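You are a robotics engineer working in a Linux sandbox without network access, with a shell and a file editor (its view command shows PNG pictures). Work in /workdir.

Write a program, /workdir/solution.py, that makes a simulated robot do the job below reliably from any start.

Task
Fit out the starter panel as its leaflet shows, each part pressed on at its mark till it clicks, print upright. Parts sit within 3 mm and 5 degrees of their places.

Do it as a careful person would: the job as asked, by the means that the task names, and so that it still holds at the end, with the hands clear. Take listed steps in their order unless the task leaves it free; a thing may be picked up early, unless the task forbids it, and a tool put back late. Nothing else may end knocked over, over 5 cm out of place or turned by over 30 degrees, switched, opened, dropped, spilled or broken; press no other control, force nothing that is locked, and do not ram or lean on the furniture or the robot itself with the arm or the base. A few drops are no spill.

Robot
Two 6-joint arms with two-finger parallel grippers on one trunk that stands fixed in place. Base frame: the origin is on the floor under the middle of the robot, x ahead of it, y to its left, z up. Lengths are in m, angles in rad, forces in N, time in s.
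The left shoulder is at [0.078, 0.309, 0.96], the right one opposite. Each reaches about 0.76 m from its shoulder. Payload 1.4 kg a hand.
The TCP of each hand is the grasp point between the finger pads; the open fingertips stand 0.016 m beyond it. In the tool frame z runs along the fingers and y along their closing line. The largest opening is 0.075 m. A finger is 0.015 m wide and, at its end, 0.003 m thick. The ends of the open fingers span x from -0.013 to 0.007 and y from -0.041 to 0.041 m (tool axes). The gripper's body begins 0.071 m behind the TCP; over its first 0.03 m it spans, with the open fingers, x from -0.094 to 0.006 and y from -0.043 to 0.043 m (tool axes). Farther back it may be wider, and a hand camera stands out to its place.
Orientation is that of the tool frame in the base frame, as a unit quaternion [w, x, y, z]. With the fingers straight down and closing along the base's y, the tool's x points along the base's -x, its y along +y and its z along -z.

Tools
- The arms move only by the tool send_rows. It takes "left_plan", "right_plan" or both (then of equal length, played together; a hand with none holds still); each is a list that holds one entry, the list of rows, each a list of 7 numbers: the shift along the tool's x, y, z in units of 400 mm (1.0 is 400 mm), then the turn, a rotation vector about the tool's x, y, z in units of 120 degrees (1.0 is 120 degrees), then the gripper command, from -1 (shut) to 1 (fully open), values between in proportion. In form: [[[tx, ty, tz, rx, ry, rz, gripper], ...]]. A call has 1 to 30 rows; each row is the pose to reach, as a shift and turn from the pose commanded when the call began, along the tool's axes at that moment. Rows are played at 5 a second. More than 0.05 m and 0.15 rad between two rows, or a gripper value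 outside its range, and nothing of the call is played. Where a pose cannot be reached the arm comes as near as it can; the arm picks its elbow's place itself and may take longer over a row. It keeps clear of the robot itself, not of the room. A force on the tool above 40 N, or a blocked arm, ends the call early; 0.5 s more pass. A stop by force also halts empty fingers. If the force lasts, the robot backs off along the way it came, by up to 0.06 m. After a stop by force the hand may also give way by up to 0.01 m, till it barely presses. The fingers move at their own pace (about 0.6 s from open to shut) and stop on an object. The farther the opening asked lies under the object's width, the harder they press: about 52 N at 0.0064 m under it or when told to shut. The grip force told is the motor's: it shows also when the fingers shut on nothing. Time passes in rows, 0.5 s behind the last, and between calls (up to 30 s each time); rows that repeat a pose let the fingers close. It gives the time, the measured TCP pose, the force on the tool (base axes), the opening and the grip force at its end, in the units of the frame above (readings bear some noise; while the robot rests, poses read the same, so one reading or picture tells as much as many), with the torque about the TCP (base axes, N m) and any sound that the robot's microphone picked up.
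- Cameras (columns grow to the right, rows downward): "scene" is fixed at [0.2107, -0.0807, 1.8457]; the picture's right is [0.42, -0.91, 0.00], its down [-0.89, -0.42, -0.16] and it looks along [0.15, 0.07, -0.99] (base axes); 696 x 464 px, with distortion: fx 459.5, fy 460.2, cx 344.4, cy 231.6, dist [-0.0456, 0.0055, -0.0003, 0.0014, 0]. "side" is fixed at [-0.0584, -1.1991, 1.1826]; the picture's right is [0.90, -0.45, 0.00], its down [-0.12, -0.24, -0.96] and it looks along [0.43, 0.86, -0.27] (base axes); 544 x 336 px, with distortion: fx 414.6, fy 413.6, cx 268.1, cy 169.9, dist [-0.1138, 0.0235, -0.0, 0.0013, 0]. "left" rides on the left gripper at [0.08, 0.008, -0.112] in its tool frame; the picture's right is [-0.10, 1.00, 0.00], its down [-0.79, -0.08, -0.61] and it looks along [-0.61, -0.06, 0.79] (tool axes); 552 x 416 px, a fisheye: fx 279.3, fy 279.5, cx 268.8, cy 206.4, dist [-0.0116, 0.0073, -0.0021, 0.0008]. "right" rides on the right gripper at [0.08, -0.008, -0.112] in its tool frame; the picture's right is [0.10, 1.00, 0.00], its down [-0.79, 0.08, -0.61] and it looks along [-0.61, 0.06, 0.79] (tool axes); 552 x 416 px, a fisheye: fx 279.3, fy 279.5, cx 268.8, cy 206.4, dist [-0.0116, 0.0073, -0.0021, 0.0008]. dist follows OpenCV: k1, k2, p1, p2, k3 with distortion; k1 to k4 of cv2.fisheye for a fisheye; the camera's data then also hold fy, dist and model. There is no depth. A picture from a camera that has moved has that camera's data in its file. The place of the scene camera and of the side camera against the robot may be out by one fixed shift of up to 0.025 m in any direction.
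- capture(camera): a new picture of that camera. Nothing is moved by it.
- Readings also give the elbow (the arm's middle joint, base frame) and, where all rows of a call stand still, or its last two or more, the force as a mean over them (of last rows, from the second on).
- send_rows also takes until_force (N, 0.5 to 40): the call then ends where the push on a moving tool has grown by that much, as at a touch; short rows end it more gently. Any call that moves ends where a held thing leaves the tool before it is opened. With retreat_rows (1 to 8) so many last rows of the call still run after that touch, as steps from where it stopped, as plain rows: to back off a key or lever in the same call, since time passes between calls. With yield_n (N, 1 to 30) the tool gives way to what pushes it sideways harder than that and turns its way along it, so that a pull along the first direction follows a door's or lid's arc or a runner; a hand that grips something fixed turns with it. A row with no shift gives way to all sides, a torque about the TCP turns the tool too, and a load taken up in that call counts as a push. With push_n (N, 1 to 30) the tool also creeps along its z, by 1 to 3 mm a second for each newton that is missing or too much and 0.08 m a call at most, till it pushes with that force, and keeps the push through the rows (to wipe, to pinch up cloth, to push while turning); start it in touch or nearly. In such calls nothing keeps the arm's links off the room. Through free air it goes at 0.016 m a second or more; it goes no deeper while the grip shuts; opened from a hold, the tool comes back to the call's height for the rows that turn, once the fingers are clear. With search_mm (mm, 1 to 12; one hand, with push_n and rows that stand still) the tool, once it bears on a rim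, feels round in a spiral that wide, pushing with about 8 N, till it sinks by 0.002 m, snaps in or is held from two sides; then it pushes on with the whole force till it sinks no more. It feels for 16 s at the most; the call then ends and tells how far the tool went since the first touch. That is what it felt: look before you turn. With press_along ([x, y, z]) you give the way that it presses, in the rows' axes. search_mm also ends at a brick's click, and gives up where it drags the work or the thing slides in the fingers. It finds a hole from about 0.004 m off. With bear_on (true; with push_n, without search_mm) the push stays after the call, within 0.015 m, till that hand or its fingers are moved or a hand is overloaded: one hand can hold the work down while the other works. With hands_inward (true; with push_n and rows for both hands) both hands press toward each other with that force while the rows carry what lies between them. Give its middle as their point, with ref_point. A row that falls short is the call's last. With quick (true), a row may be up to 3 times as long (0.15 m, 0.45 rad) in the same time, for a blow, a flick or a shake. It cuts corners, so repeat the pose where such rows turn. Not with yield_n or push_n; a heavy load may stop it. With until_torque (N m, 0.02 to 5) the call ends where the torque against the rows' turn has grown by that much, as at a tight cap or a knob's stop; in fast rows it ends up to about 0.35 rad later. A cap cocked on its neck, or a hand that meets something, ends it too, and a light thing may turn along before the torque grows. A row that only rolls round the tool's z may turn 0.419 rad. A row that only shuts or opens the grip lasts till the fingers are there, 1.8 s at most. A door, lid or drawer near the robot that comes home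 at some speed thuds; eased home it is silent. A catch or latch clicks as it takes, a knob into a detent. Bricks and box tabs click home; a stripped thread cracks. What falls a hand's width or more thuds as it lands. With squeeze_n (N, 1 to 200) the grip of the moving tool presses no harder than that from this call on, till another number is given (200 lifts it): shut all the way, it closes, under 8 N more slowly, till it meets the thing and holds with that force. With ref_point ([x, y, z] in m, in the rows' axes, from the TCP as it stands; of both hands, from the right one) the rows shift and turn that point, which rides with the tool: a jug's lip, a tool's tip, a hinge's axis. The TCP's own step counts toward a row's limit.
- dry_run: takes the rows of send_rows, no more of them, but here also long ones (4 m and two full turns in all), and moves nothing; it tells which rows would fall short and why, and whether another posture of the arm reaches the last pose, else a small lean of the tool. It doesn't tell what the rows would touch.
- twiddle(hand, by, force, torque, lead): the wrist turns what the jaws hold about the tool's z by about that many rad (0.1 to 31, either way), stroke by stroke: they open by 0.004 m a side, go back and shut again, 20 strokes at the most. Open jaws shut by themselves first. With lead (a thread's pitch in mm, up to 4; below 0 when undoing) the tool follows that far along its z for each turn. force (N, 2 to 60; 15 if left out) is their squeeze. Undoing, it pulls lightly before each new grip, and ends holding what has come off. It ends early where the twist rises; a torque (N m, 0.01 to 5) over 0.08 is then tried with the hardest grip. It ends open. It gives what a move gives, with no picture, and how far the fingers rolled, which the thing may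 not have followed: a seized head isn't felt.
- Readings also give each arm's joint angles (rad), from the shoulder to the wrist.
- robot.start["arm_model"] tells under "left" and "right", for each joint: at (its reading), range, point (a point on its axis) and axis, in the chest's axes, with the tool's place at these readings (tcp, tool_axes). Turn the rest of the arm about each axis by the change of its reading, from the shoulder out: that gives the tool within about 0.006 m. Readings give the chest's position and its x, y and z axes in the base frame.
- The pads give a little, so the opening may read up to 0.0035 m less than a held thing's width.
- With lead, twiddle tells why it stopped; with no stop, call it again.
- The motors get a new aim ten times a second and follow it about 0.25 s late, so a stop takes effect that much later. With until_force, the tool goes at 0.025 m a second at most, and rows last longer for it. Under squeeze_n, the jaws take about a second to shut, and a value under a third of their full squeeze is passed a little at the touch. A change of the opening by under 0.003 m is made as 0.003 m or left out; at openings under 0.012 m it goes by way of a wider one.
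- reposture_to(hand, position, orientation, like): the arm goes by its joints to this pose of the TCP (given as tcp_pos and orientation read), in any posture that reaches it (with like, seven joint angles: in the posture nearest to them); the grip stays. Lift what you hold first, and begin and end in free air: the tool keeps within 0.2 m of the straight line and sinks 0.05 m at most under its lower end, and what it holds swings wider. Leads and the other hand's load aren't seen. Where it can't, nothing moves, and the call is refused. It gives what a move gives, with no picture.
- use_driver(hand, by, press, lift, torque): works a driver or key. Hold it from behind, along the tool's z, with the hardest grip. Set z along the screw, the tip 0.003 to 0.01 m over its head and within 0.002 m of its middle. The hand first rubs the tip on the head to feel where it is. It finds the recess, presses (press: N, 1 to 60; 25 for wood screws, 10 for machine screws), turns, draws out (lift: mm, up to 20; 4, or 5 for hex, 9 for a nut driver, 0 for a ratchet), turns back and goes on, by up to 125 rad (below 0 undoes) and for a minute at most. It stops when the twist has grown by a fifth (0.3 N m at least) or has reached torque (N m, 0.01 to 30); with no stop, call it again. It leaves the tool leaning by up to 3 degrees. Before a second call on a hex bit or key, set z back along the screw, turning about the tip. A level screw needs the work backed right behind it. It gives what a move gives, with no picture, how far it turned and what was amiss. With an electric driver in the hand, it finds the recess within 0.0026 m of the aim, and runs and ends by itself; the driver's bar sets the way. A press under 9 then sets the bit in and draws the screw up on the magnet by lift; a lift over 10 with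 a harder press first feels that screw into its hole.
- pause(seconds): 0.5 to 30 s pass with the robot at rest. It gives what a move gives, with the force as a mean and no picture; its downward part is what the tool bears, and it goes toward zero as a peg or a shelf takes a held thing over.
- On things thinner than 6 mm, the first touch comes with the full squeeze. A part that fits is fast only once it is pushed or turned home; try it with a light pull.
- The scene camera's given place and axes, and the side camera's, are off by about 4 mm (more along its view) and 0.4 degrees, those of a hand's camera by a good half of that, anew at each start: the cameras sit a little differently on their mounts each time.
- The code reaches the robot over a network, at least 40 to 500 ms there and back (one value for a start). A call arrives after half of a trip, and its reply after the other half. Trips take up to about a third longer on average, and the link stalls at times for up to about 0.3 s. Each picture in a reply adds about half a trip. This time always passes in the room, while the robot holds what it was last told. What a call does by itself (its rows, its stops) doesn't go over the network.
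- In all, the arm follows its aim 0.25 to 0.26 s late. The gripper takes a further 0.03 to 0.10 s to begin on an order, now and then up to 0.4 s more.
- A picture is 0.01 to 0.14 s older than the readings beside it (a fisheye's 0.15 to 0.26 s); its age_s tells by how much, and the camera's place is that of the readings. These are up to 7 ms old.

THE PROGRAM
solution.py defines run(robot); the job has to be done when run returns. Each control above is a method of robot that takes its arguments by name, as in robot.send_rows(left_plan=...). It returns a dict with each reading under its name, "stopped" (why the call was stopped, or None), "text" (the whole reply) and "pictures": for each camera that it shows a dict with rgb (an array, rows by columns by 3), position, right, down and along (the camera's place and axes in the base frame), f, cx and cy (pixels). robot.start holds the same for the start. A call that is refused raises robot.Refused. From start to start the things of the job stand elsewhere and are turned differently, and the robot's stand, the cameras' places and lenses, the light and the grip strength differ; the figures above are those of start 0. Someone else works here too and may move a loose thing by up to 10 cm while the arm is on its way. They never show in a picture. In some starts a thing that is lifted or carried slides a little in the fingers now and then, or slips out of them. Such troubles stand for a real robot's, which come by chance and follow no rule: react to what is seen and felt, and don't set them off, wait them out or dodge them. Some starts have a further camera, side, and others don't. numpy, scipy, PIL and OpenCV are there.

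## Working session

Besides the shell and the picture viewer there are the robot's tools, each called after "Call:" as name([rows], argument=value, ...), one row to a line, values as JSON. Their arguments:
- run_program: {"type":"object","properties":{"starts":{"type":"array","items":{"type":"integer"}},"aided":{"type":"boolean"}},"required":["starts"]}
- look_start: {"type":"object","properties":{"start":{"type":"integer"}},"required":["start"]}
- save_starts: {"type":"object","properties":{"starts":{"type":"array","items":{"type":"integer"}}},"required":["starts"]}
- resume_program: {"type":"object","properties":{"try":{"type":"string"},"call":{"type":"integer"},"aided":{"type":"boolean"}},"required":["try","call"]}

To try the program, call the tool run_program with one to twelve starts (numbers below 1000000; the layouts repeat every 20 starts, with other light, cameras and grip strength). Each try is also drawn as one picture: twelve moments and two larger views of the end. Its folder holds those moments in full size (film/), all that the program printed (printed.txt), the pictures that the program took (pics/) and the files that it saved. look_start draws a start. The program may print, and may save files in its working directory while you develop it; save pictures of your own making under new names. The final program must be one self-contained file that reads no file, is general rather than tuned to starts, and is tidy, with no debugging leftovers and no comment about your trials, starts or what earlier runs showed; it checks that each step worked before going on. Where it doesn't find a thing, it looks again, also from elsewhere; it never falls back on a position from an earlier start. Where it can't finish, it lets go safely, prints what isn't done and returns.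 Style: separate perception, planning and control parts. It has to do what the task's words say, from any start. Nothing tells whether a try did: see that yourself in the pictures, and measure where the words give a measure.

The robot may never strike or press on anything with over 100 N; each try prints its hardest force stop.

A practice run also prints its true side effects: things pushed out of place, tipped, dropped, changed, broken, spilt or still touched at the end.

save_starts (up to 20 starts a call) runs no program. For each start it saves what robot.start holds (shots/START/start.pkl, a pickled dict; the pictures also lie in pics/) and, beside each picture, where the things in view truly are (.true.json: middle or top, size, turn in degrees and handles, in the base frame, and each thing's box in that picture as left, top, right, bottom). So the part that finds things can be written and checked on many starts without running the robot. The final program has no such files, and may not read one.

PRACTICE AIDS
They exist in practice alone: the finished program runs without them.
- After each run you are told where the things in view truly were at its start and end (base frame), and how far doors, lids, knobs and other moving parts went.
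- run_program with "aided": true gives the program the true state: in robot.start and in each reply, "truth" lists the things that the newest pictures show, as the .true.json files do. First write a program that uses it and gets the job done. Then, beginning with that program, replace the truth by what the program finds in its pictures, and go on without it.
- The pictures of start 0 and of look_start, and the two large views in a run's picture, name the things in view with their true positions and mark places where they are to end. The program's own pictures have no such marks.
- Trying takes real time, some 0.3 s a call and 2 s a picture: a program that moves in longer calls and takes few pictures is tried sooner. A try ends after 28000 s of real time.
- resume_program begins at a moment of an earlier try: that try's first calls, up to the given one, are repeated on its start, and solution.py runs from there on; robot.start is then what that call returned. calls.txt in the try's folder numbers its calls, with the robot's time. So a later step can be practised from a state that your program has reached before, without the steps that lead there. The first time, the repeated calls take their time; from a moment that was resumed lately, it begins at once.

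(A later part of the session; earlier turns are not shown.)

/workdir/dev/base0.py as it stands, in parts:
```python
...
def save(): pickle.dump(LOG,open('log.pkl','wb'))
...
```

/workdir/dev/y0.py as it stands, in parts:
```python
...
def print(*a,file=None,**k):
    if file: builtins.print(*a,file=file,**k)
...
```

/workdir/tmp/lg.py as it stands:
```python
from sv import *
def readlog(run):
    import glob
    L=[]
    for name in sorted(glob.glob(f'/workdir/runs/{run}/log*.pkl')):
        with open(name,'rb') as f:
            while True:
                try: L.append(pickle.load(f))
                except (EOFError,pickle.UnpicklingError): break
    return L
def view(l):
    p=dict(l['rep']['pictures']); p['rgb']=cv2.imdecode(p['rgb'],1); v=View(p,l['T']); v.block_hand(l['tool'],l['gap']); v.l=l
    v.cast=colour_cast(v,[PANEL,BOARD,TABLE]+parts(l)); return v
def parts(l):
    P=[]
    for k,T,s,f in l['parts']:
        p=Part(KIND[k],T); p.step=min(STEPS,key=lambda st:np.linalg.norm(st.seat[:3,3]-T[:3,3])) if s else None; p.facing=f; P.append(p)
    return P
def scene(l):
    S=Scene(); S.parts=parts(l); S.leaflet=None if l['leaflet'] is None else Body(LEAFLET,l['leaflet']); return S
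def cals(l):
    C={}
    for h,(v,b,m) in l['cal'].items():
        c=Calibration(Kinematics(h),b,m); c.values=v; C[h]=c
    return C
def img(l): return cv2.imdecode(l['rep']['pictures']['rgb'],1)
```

```bash
cd /workdir/tmp && grep -h -B6 -A6 "passed its limit" ../runs/022_start67/out.txt ../runs/022_start85/out.txt | cut -c1-170; grep -vE "^(13| 5|15)" /tmp/t2.txt | grep -E "no$|start" | cut -c1-150; echo; grep "ok$" /tmp/t2.txt | sed -E 's/^ *([0-9]+)[LR].*[ @](-?[0-9]+)\*snap.* (-?[0-9]+)@-?[0-9]+ \|.*/\1 \3/' | sort -n | uniq -c | awk '{printf "%s:%s(%s) ", $2,$3,$1}'
```

```text
   goal [-0.3  0.   0.   0.   0.   0. ] leeway 0.4
f2.0 2.1     #654 m0.82 e0.6   at [-0.6 -1.8  0.3 -2.6  1.2  0.9] 1.9
f1.6 1.4 0.5     #657 m0.83 e0.3   at [0.1 0.3 0.9 5.8 1.5 3.3] 0.4
   low [-0.6 -0.4  5.6 -3.6 10.7  3.6]
   F12 [ 0.3 -0.3  6.2 -3.1  5.9  3.6]
   F18 [-0.3 -1.6  3.2 -5.1 13.4  0.4]
   !! 662 {'heard': 'snap'} stopped in row 3 (left hand): the force on the tool passed its limit at 40 N (the readings are from after the stop); the commanded pose is now
  SETBACK the left arm fell short: stopped in row 3 (left hand): the force on the tool passed its limit at 40 N (the readings are from after the stop); the commanded pose
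f1.0 STEP 10 grey terminal left down cost 17.5 at [ 161.  -157.5   -1.9] up [-1.  0. -0.] z [ 0.1 -0.2 -1. ] pad [-5.9  0.  21.1] y [0. 1. 0.] # 665 cpu 163 min 27
f4.5     #668 m0.84 e1.4      confirm grey terminal 0.80 moved 0.3 0.3
f3.0 3.0 2.4     #671 m0.90 e0.9      confirm grey terminal 0.88 moved 0.2 0.2
f2.7 2.7 2.6 2.4 2.2 1.6    gap 49.0 of 49.8
f3.0     #679 m0.84 e0.5      load ['0.90', '0.90', '0.90'] [ 0.4 -0.1  0.3  1.   4.9  0.4]
   then False 15.9 [-205.2   52.2   -1.9] z [ 0.2  0.1 -1. ]
--
f3.8     #823 m0.85 e1.0      load ['0.74', '0.74', '0.74'] [-0.1 -0.   0.1 -0.1 -0.1  3.1]
   goal [-0.3  0.   0.   0.   0.   0. ] leeway 0.7
f1.7 1.7     #825 m0.80 e1.0   at [-1.2 -0.9  0.8 -2.1 -3.6  1.3] 1.7
f2.0 1.5 1.3 1.6 0.5     #830 m0.86 e0.8   at [-0.1  0.2  0.7  5.6 -1.8  4.3] 0.5
   low [-0.6 -0.3  5.5 -0.4  4.6  4.4]
   F12 [ 0.5 -0.4  6.  -0.  -0.   3.2]
   !! 834 {} stopped in row 5 (left hand): the force on the tool passed its limit at 40 N (the readings are from after the stop); the commanded pose is now the measured o
  SETBACK the left arm fell short: stopped in row 5 (left hand): the force on the tool passed its limit at 40 N (the readings are from after the stop); the commanded pose
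f1.3     #838 m0.87 e1.2      load ['0.74', '0.74', '0.75'] [-0.1 -0.   0.  -1.7 -9.3 -2.8]
f2.9 f1.8 1.8     #843 m0.98 e0.8   at [-0.3 -2.7  0.1 -0.4  1.2 -2.8] 2.7
f0.4     #849 m0.92 e1.6      confirm blue terminal 0.85 moved 1.4 1.6
STEP 11 blue terminal left press cost 4.8 at [-223.5  -37.4   13.2] up [ 0. -0.  1.] z [-0.  0. -1.] pad [-3.6  0.  21.1] y [ 0. -1.  0.] # 849 cpu 159 min 34
f3.7     #852 m0.72 e2.4      confirm blue terminal 0.71 moved 0.7 0.8
f3.2 3.2 2.4     #855 m0.76 e1.5      confirm blue terminal 0.69 moved 0.4 0.4
022_start61
022_start62
 9R 562 7@3 7@-0 7@-1 5@12 2@14 0@21 0@26 0@3 | x1.5 t1 no
10R 616 7@4 7@-2 7@-2 0@10 0@1 | x5.9 t2 no
14R 862 5@1 5@-2 5@-1 5@12 5@17 5@24 5@28 5@3 | x0.8 t1 no
022_start64
14R 961 4@2 5@-2 5@0 5@11 5@17 5@25 5@29 5@2 | x0.8 t1 no
022_start66
 4R 450 5@2 6@-0 5@-2 0@13 0@18 0@24 0@29 0@2 | x7.2 t0 no
 4R 470 10@2 9@3 9@-1 9@0 7@13 7@18 7@25 7@28 7@3 | x4.2 t0 no
 4R 497 8@2 5@3 6@-1 5@-2 0@10 0@18 0@23 0@28 0@2 | x4.2 t0 no
 4R 524 6@3 7@-1 7@-0 7@12 7@18 7@24 7@30 7@2 | x1.2 t0 no
 4R 548 6@2 7@-1 7@-1 0@12 0@19 0@24 0@29 0@2 | x3.2 t0 no
 4R 587 5@3 7@-2 6@-1 0@13 0@19 0@23 0@29 0@4 | x7.2 t0 no
 4R 616 5@2 4@-1 4@-1 0@12 0@18 0@24 0@29 0@3 | x4.2 t1 no
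 4R 638 7@2 8@-3 7@-1 7@12 7@19 7@24 7@2 | x0.2 t0 no
022_start67
 9L 657 7@3 7@0 7@-0 4@11 0@2*snap 0@2 0@0 0@-3 0@2 0@3 | x-1.5 t1 no
022_start69
 0R 154 8@-1 8@-5 7@-4 0@8 0@17 0@20 0@26 0@1 | x2.8 t1 no
 4R 378 5@2 6@-1 6@-2 0@12 0@18 0@25 0@29 0@4 | x4.2 t0 no
022_start70
022_start72
022_start76
 1R 179 9@3 7@-0 9@-2 0@10 0@18 0@22 0@29 0@3 | x7.0 t1 no
 3R 380 8@2 7@2 8@-0 8@-1 -0@11 -0@18 -0@24 -0@29 -0@4 | x4.3 t1 no
022_start83
 4L 287 8@2 8@-1 8@0 7@11 7@19 7@24 7@29 7@4 | x-0.8 t1 no
14R 893 6@-0 6@-2 6@-2 1@11 1@18 1@23 1@28 2@0 | x-0.2 t2 no
022_start85
 4R 326 5@2 5@-2 4@-1 0@12 0@17 0@24 0@28 0@4 | x5.2 t0 no
11L 830 7@2 7@-1 7@-0 0@2 0@2 0@1 50@-4 | x-2.7 t0 no
11L 874 8@3 8@0 8@-1 0@11 0@18 0@24 0@29 0@3 | x-1.7 t1 no

0:0(11) 1:0(11) 2:0(11) 3:-0(11) 4:0(11) 5:-0(10) 5:1(1) 6:-0(3) 6:1(8) 7:-0(2) 7:1(9) 8:0(11) 9:0(10) 10:0(11) 11:0(11) 12:0(11) 13:-0(8) 13:1(3) 14:-0(11) 15:-0(10) 15:1(1) 
```

```bash
cd /workdir/tmp && python q3.py -s13 ../runs/022_start61 ../runs/022_start88 ../runs/022_start64 ../runs/022_start72 ../runs/022_start76 | cut -c1-220;  python q4.py 022_start61 856,870 889,899 907,918
```

```text
../runs/022_start61
13R0 #861 z(-0.7,0.0) g-0.1 l0.1 at0.5 m0.94 low 0.5,0.3,6| 1.0,-0.4,7 4.7,-0.5,1 4.6,-0.6,1 4.0,-0.4,2 r(-5,-8,6) no [ 5.6  0.3 -1.4] b0.0 A
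13R1 #892 z(-0.7,0.0) g-0.1 l0.1 at1.1 m0.91 low 1.3,-0.5,6| 0.4,0.3,6 3.3,-0.6,0 2.7,-1.0,0 2.3,-2.4,1 r(-9,-15,9) no [ 3.8 -0.  -1.4] b-4.0 A
13R2 #911 z(-0.7,0.0) g-0.1 l0.1 at0.5 m0.89 low 0.2,-1.9,5| 1.6,-0.1,7 3.7,-0.7,-0 3.3,-0.8,0 2.4,-0.5,1 r(-5,5,5) no [ 4.  -0.  -1.5] b-4.0 A
13R3 #938 z(-0.7,0.0) g-0.1 l0.1 at0.9 m0.91 low 1.1,0.6,6| 0.6,-0.4,7 3.6,-0.4,-0 3.1,-0.6,0 2.5,-0.4,1 r(-6,-9,3) no [ 4.1  0.3 -1.4] b-4.0 A
13R4 #966 z(-0.7,0.0) g-0.1 l0.1 at1.1 m0.90 low 0.6,-2.2,5| 1.6,2.7,7 3.5,-0.4,0 2.9,-1.1,0 2.4,-3.1,0 r(-12,5,16) no [ 4.1  0.  -1.5] b-4.0 A
13R0 #1016 z(-0.1,0.0) g-0.1 l0.1 at1.4 m0.91 low 2.0,-0.2,6| 2.7,0.3,6 2.7,-0.0,2 2.7,-0.2,-0 r(-15,-4,-10) OK 1.5,0.3 A
../runs/022_start88
13R0 #952 z(-0.7,0.0) g0.3 l0.2 at0.6 m0.86 low 0.5,-0.4,6| 0.7,0.2,7 1.5,-0.2,4 2.5,-0.7,0 1.8,-1.6,0 r(-15,-7,-3) no [ 3.8 -0.  -0.7] b0.0 A
13R1 #971 z(-0.7,0.0) g0.3 l0.2 at0.4 m0.91 low 0.7,-1.0,6| -0.2,0.8,8 0.2,-0.6,3 0.7,-2.1,-0 0.8,-3.8,-1 r(-19,-12,3) no [ 2.7 -0.  -0.8] b-4.0 A
13R2 #991 z(-0.7,0.0) g0.3 l0.2 at0.4 m0.91 low 0.7,0.4,6| 2.0,0.6,7 4.1,-0.1,0 3.6,-0.5,-0 3.3,-1.8,0 r(-12,-9,4) no [ 5.4 -0.3 -0.8] b-4.0 A
13R3 #1010 z(-0.7,0.0) g0.3 l0.2 at0.5 m0.90 low 0.7,0.7,7| 0.5,0.9,8 1.0,-0.3,4 1.6,-1.4,0 1.5,-2.8,-0 r(-20,-8,-1) no [ 3.6 -0.2 -1. ] b-4.0 A
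13R4 #1035 z(-0.7,0.0) g0.3 l0.2 at0.5 m0.88 low 0.0,-1.0,6| 1.7,0.0,6 4.0,-0.5,-1 3.3,-1.3,-1 3.0,-2.6,-1 r(-13,-11,0) no [ 5.5 -0.2 -1.1] b-4.0 A
13L0 #1130 z(-0.0,-0.0) g-0.3 l0.2 at0.6 m0.82 low -0.3,-0.3,6| 0.4,-0.9,7 -1.3,-1.1,2 -2.0,-1.4,-2 r(0,12,1) OK -0.5,0.0 A
../runs/022_start64
13R0 #898 z(-0.7,0.0) g0.0 l0.1 at0.9 m0.93 low 1.5,-0.3,5| 1.3,0.3,6 5.0,0.4,-1 4.7,0.2,-1 4.5,-1.8,-2 r(-10,-20,-4) no [ 5.  -0.1 -1.6] b0.0 A
13R1 #925 z(-0.7,0.0) g0.0 l0.1 at2.1 m0.94 low 1.5,-0.6,5| 0.8,0.6,6 0.4,0.9,2 0.6,0.8,-1 r(-25,-3,3) OK 1.0,0.7 A
../runs/022_start72
13R0 #792 z(-0.7,-0.0) g-0.2 l0.1 at0.6 m0.93 low 0.9,-0.1,6| 1.2,0.5,6 1.9,1.1,4 2.9,1.2,2 3.5,-0.3,1 r(1,-6,-3) no [ 2.9  0.1 -0.6] b0.0 A
13R1 #811 z(-0.7,-0.0) g-0.2 l0.1 at0.7 m0.92 low 1.1,-0.8,6| 0.3,0.1,6 0.1,0.9,2 0.1,1.2,1 r(1,-5,-8) OK -0.1,0.2 A
../runs/022_start76
13R0 #1021 z(-0.7,0.0) g0.0 l0.1 at0.6 m0.91 low 0.9,-0.4,5| 1.6,0.4,6 2.9,0.2,-0 2.0,0.0,-0 1.6,-2.2,-1 r(-10,-6,4) no [ 4.5 -0.1 -0.7] b0.0 A
13R1 #1048 z(-0.7,0.0) g0.0 l0.1 at1.8 m0.89 low 1.8,-0.5,6| 1.6,0.6,7 0.3,0.6,3 -1.1,0.6,-0 r(-8,8,4) OK 1.0,0.3 A
856   seen [  5.0   1.8  15.5] true [  5.4   2.0  16.6] -90.0 0 
857 f read [  0.9   4.1  11.1] true [  1.4   3.0  12.6] -90.0 0 ask 0 Fz 5  
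858 n read [  0.5   2.7  10.1] true [  0.4   2.0  11.6] -90.0 1 ask 0 Fz 3  
859   seen [  0.3   1.6  10.2] true [  0.4   2.0  11.6] -90.0 1 
860 n read [  0.4   3.1  10.4] true [  0.4   3.0  11.6] -90.0 1 ask 0 Fz -1  
861   seen [  0.2   3.2  10.4] true [  0.4   3.0  11.6] -90.0 1 
862 n read [  0.6   0.3   6.1] true [  0.4  -0.0   7.6] -90.0 1 ask 0 Fz 4  
863   read [  1.2  -0.1   6.5] true [  0.4  -0.0   7.6] -90.0 1 ask 0 Fz -1  
864   read [  1.7  -0.2   6.7] true [  0.4  -1.0   8.6] -90.0 1 ask 0 Fz -1  
865 n read [  4.5  -0.7   0.7] true [  5.4  -0.0   0.6] -90.0 2 ask -12 Fz 14  
866 n read [  4.1  -1.0   0.7] true [  5.4  -0.0  -0.4] -90.0 1 ask -18 Fz 20  
867 n read [  3.5  -0.7   1.9] true [  5.4  -0.0  -0.4] -90.0 1 ask -25 Fz 26  
868 n read [  3.2  -3.4   0.6] true [  5.4  -0.0  -0.4] -90.0 1 ask -31 Fz 31  
869 n read [  5.1  -0.6  -1.7] true [  5.4  -0.0  -0.4] -90.0 1 ask 0 Fz 1  
870   seen [  0.2   3.2  10.4] true [  5.4  -0.0  -0.4] -90.0 1 

889 n read [ -0.1   2.3   8.5] true [  0.4   2.0   9.6] -90.0 0 ask 0 Fz -1  
890 n read [ -0.0   1.9   8.4] true [  0.4   2.0   9.6] -90.0 1 ask 0 Fz -0  
891 n read [ -0.0   2.1   8.4] true [  0.4   2.0   9.6] -90.0 1 ask 0 Fz 0  
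892   seen [  0.2   2.3   8.6] true [  0.4   2.0   9.6] -90.0 1 
893 n read [  1.0   0.3   5.9] true [  0.4  -0.0   7.6] -90.0 0 ask 0 Fz 3  
894   read [  1.5   0.4   6.1] true [  0.4  -0.0   7.6] -90.0 0 ask 0 Fz 0  
895   read [  1.4   0.5   6.2] true [  0.4  -0.0   7.6] -90.0 0 ask 0 Fz -1  
896 n read [  4.4   0.1   0.2] true [  3.4  -0.0  -0.4] -90.0 1 ask -12 Fz 11  
897 n read [  3.6  -0.3   0.5] true [  3.4  -0.0  -0.4] -90.0 1 ask -18 Fz 22  
898 n read [  3.2  -1.7   1.1] true [  3.4  -0.0  -0.4] -90.0 1 ask -25 Fz 26  
899 n read [  2.8  -5.1  -0.5] true [  3.4  -0.0  -0.4] -90.0 1 ask -31 Fz 30  

907 n read [  2.8   3.8  10.5] true [  2.4   3.0  11.6] -90.0 0 ask 0 Fz -0  
908 n read [  2.2   3.5  10.4] true [  1.4   2.0  11.6] -90.0 0 ask 0 Fz -1  
909 n read [  1.7   1.6   9.7] true [  1.4   1.0  10.6] -90.0 1 ask 0 Fz 3  
910 n read [  1.7   2.0   9.8] true [  1.4   1.0  11.6] -90.0 1 ask 0 Fz -0  
911   seen [  1.2   1.5   9.8] true [  1.4   1.0  11.6] -90.0 1 
912 n read [  0.9  -2.6   5.4] true [  1.4  -2.0   6.6] -90.0 1 ask 0 Fz 5  
913   read [  1.5  -0.3   5.8] true [  1.4  -0.0   7.6] -90.0 1 ask 0 Fz -2  
914   read [  1.5  -0.0   6.6] true [  1.4  -1.0   8.6] -90.0 1 ask 0 Fz -0  
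915 n read [  3.8  -0.7  -0.3] true [  4.4  -0.0  -0.4] -90.0 1 ask -12 Fz 11  
916 n read [  2.7  -1.2   0.1] true [  4.4  -0.0  -0.4] -90.0 0 ask -18 Fz 21  
917 n read [  2.4  -0.5   1.0] true [  4.4  -0.0  -0.4] -90.0 0 ask -25 Fz 25  
918 n read [  2.0  -2.9  -0.1] true [  4.4  -0.0  -0.4] -90.0 0 ask -31 Fz 30  
```

```bash
cd /workdir && cmp solution.py old/final_023.py && echo same && wc -l solution.py && ls runs | tail -30 && ls runs/023_start94 runs/023_start94/film
```

```text
same
2412 solution.py
016_start73
017_start68
018_start63
019_start63
020_start68
021_start68
022_start61
022_start62
022_start64
022_start66
022_start67
022_start69
022_start70
022_start72
022_start76
022_start83
022_start85
022_start88
023_start100
023_start103
023_start105
023_start108
023_start111
023_start113
023_start94
023_start95
023_start96
023_start97
023_start98
023_start99
runs/023_start94:
calls.txt
film
film.png
pics
printed.txt
solution.py

runs/023_start94/film:
00_0s.png
01_49s.png
02_101s.png
03_155s.png
04_246s.png
05_380s.png
06_603s.png
07_793s.png
08_979s.png
09_1147s.png
10_1416s.png
11_1654s.png
```

```bash
cd /workdir && python -c "
from PIL import Image
import glob
fs=sorted(glob.glob('runs/023_*/film/11_*.png'))
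for f in fs: print(f, Image.open(f).size)
print(Image.open('runs/023_start94/film.png').size)
"
```

```text
runs/023_start100/film/11_4214s.png (640, 400)
runs/023_start103/film/11_1858s.png (640, 400)
runs/023_start105/film/11_2054s.png (640, 400)
runs/023_start108/film/11_1768s.png (640, 400)
runs/023_start111/film/11_1963s.png (640, 400)
runs/023_start113/film/11_2237s.png (640, 400)
runs/023_start94/film/11_1654s.png (640, 400)
runs/023_start95/film/11_2774s.png (640, 400)
runs/023_start96/film/11_3271s.png (640, 400)
runs/023_start97/film/11_2231s.png (640, 400)
runs/023_start98/film/11_2066s.png (640, 400)
runs/023_start99/film/11_2257s.png (640, 400)
(1280, 1000)
```

View /workdir/runs/023_start94/film.png

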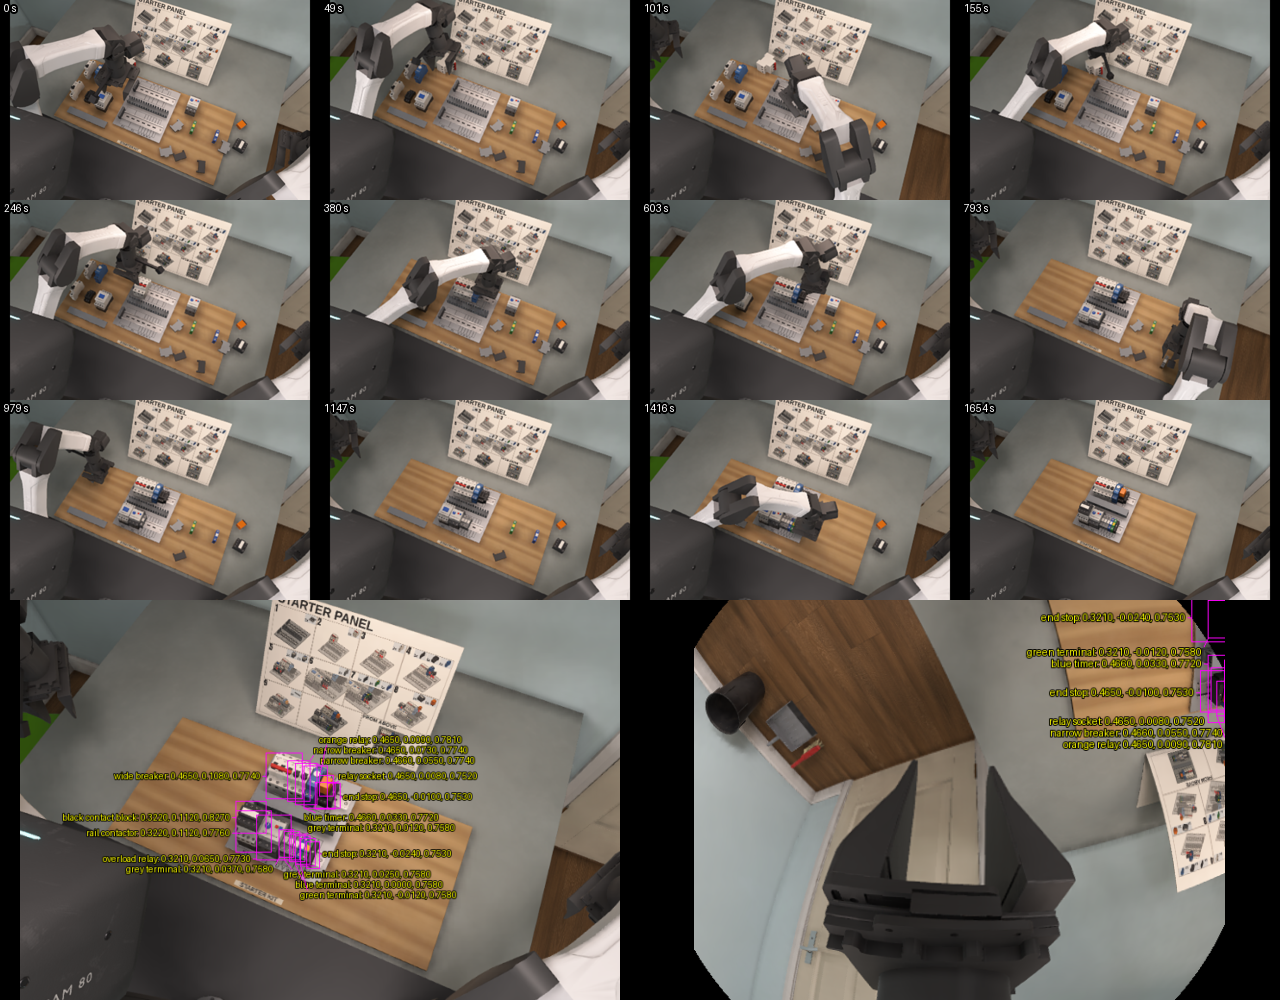

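```bash
cd /workdir && python -c "
from PIL import Image, ImageDraw
import glob
fs=sorted(glob.glob('runs/023_*/film/11_*.png'))
W,H=480,390
M=Image.new('RGB',(W*4,H*3))
for i,f in enumerate(fs):
    im=Image.open(f).convert('RGB').crop((200,100,440,295)).resize((W,H),Image.LANCZOS)
    ImageDraw.Draw(im).text((4,4),f.split('/')[1],fill=(255,255,0))
    M.paste(im,((i%4)*W,(i//4)*H))
M.save('tmp/ends023.png')
"
```

```text
(no output)
```

View /workdir/tmp/ends023.png

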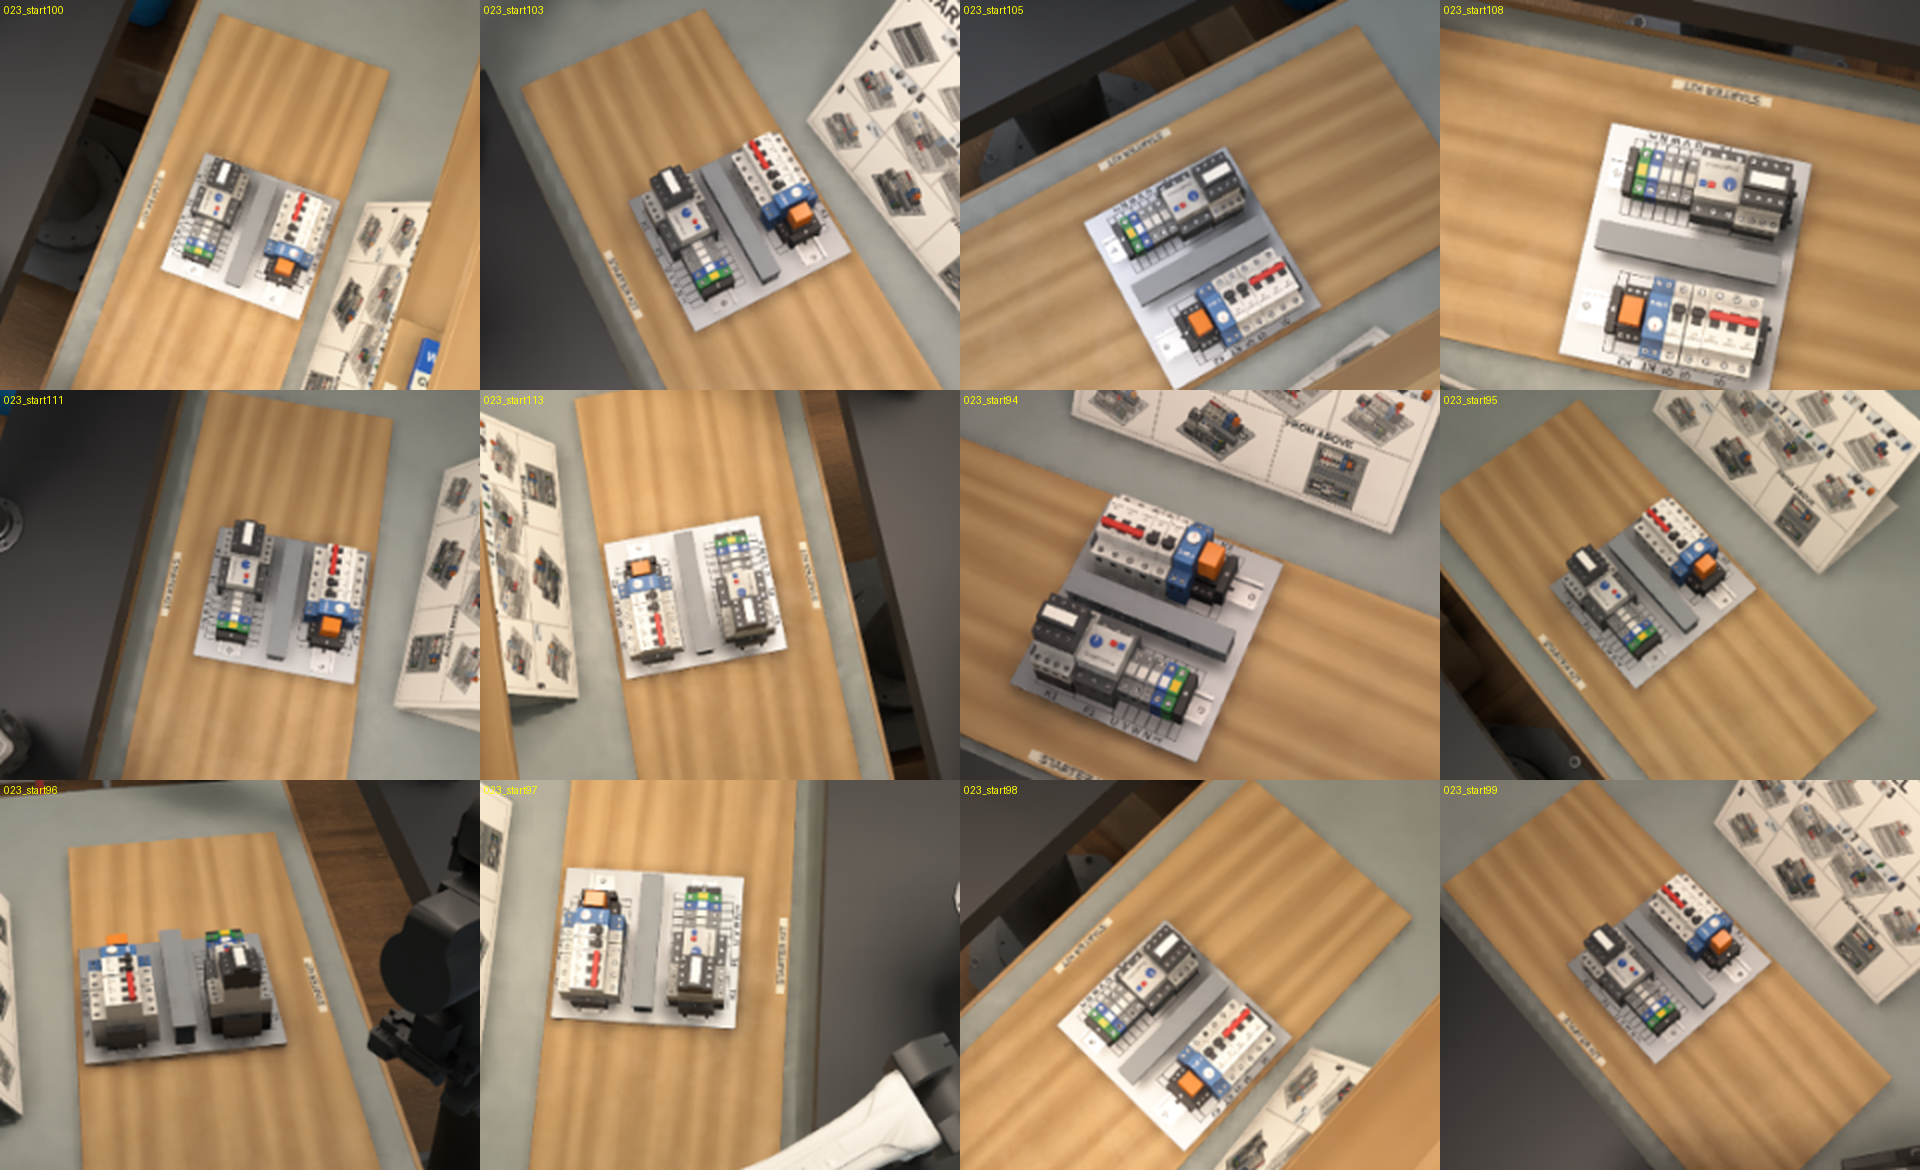

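```bash
cd /workdir && grep -n -i -E "trial|start [0-9]|earlier run|debug|truth|aided|open\(|pickle|imwrite|\.save|note\(|TODO|seen in|observed|practice" solution.py | head -30; sed -n 1,60p solution.py; grep -n "^# ---\|^# ===\|^class \|^def " solution.py | wc -l
```

```text
683:            trials = np.vstack([best, best[random.integers(len(best), size=500)] + scale * random.normal(size=(500, 6))])
684:            index = np.clip((trials @ jacobian.T + reach) / Outline.STEP + 0.5, 0, soft.shape[1] - 1).astype(int)
685:            score = soft[np.arange(len(soft)), index] @ weight / weight.sum() - 0.003 * (trials ** 2).sum(1)
686:            best = trials[np.argsort(-score)[:10]]
1122:    trials = []
1129:            trials.append((verify(views, part, known), part))
1131:    for merit, part in sorted(trials, key=lambda trial: -trial[0]):
1220:        trial, farther = copy.copy(part), copy.copy(part)
1221:        merit = verify(views, trial, self.backdrop(part), doubt, 0.15)
1224:            merit, trial = (other, farther) if other > merit else (merit, trial)
1226:            part.T = trial.T
"""Fits out the starter panel as its leaflet shows.

Perception finds the panel, learns from it how far the arms' readings are out, and finds the parts by fitting box
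models to the hand cameras' pictures.  Planning chooses a hand and a grasp for each part, and where to set it down
first if it has to be stood up, turned or handed over.  Control steers the soft arms by sight, presses each part
on till it is heard to click, and looks again after anything that goes wrong.
"""

import collections
import contextlib
import copy
import functools
import itertools
import re

import cv2
import numpy as np
from scipy.spatial.transform import Rotation

MM = 0.001
HANDS = ("left", "right")
X, Y, Z = np.eye(3)


# =============================================================================
# Geometry.  Poses are 4 x 4 matrices; a twist is (shift, rotation vector).
# =============================================================================

def turn(vector):
    return cv2.Rodrigues(np.asarray(vector, float))[0]


def about(axis, degrees):
    return turn(np.asarray(axis) * np.radians(degrees))


def rotvec(R):
    return Rotation.from_matrix(R).as_rotvec()


def pose(R=np.eye(3), p=(0, 0, 0)):
    T = np.eye(4)
    T[:3, :3], T[:3, 3] = R, p
    return T


def shift(p):
    return pose(p=p)


def inverse(T):
    return pose(T[:3, :3].T, -T[:3, :3].T @ T[:3, 3])


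def apply(T, points):
    return np.asarray(points) @ T[:3, :3].T + T[:3, 3]


def from_twist(twist):
    return pose(turn(twist[3:]), twist[:3])
109
```

```bash
cd /workdir && grep -n -A1 "^# ---\|^# ===" solution.py | grep -v "^--" | head -60; grep -n "^class " solution.py; sed -n '/^def run/,$p' solution.py
```

```text
25:# =============================================================================
26-# Geometry.  Poses are 4 x 4 matrices; a twist is (shift, rotation vector).
27:# =============================================================================
28-
71:# =============================================================================
72-# Models.  Things are unions of coloured boxes, given in millimetres.
73:# =============================================================================
74-
203:# =============================================================================
204-# The kit.  The world frame is the panel's: the origin in the middle of the plate's
207:# =============================================================================
208-
344:# =============================================================================
345-# The robot's kinematics and hull, in its own base frame.  All take batches.
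346:# =============================================================================
347-
483:# =============================================================================
484-# Perception: pictures, and fitting the models' edges to them
485:# =============================================================================
486-
703:# =============================================================================
704-# Perception: where the panel is, and where the arms truly are
705:# =============================================================================
706-
863:# =============================================================================
864-# Perception: finding the loose parts
865:# =============================================================================
866-
1161:# =============================================================================
1162-# Perception: what is known to be where
1163:# =============================================================================
1164-
1272:# =============================================================================
1273-# Planning: room for the hand, ways through the air, viewpoints and grasps
1274:# =============================================================================
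1275-
1480:# =============================================================================
1481-# Planning: which hand takes a part how, and where it sets it down to take it anew
1482:# =============================================================================
1483-
1754:# =============================================================================
1755-# Control: one arm, steered by its joints
1756:# =============================================================================
1757-
1958:# =============================================================================
1959-# Control: looking, picking, setting down and pressing on
1960:# =============================================================================
1961-
2356:# =============================================================================
2357-# The job
2358:# =============================================================================
2359-
97:class Shape:
170:class Body:
214:class Kind:
223:class Part(Body):
367:class Kinematics:
487:class View:
556:class Outline:
630:class Fit:
767:class Calibration:
908:class Sweep:
1170:class Scene:
1314:class Space:
1421:class Grasps:
1509:class Planner:
1758:class Setback(Exception):
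1762:class Ear:
1773:class Lag:
1807:class Arm:
1967:class Workcell:
def run(robot):
    cell, step = Workcell(robot), STEPS[0]
    try:
        cell.start_up()
    except Setback as setback:
        print(f"Looking over the table: {setback}.")
    else:
        for _ in range(2 * len(STEPS)):
            step = cell.scene.open_steps[0]
            if not do_step(cell, step) or not cell.scene.open_steps:
                break
        finish(cell, step)
    left = ", ".join(step.kind.name for step in cell.scene.open_steps)
    print(f"Not fitted: {left}." if left else "The panel is fitted out.")
```

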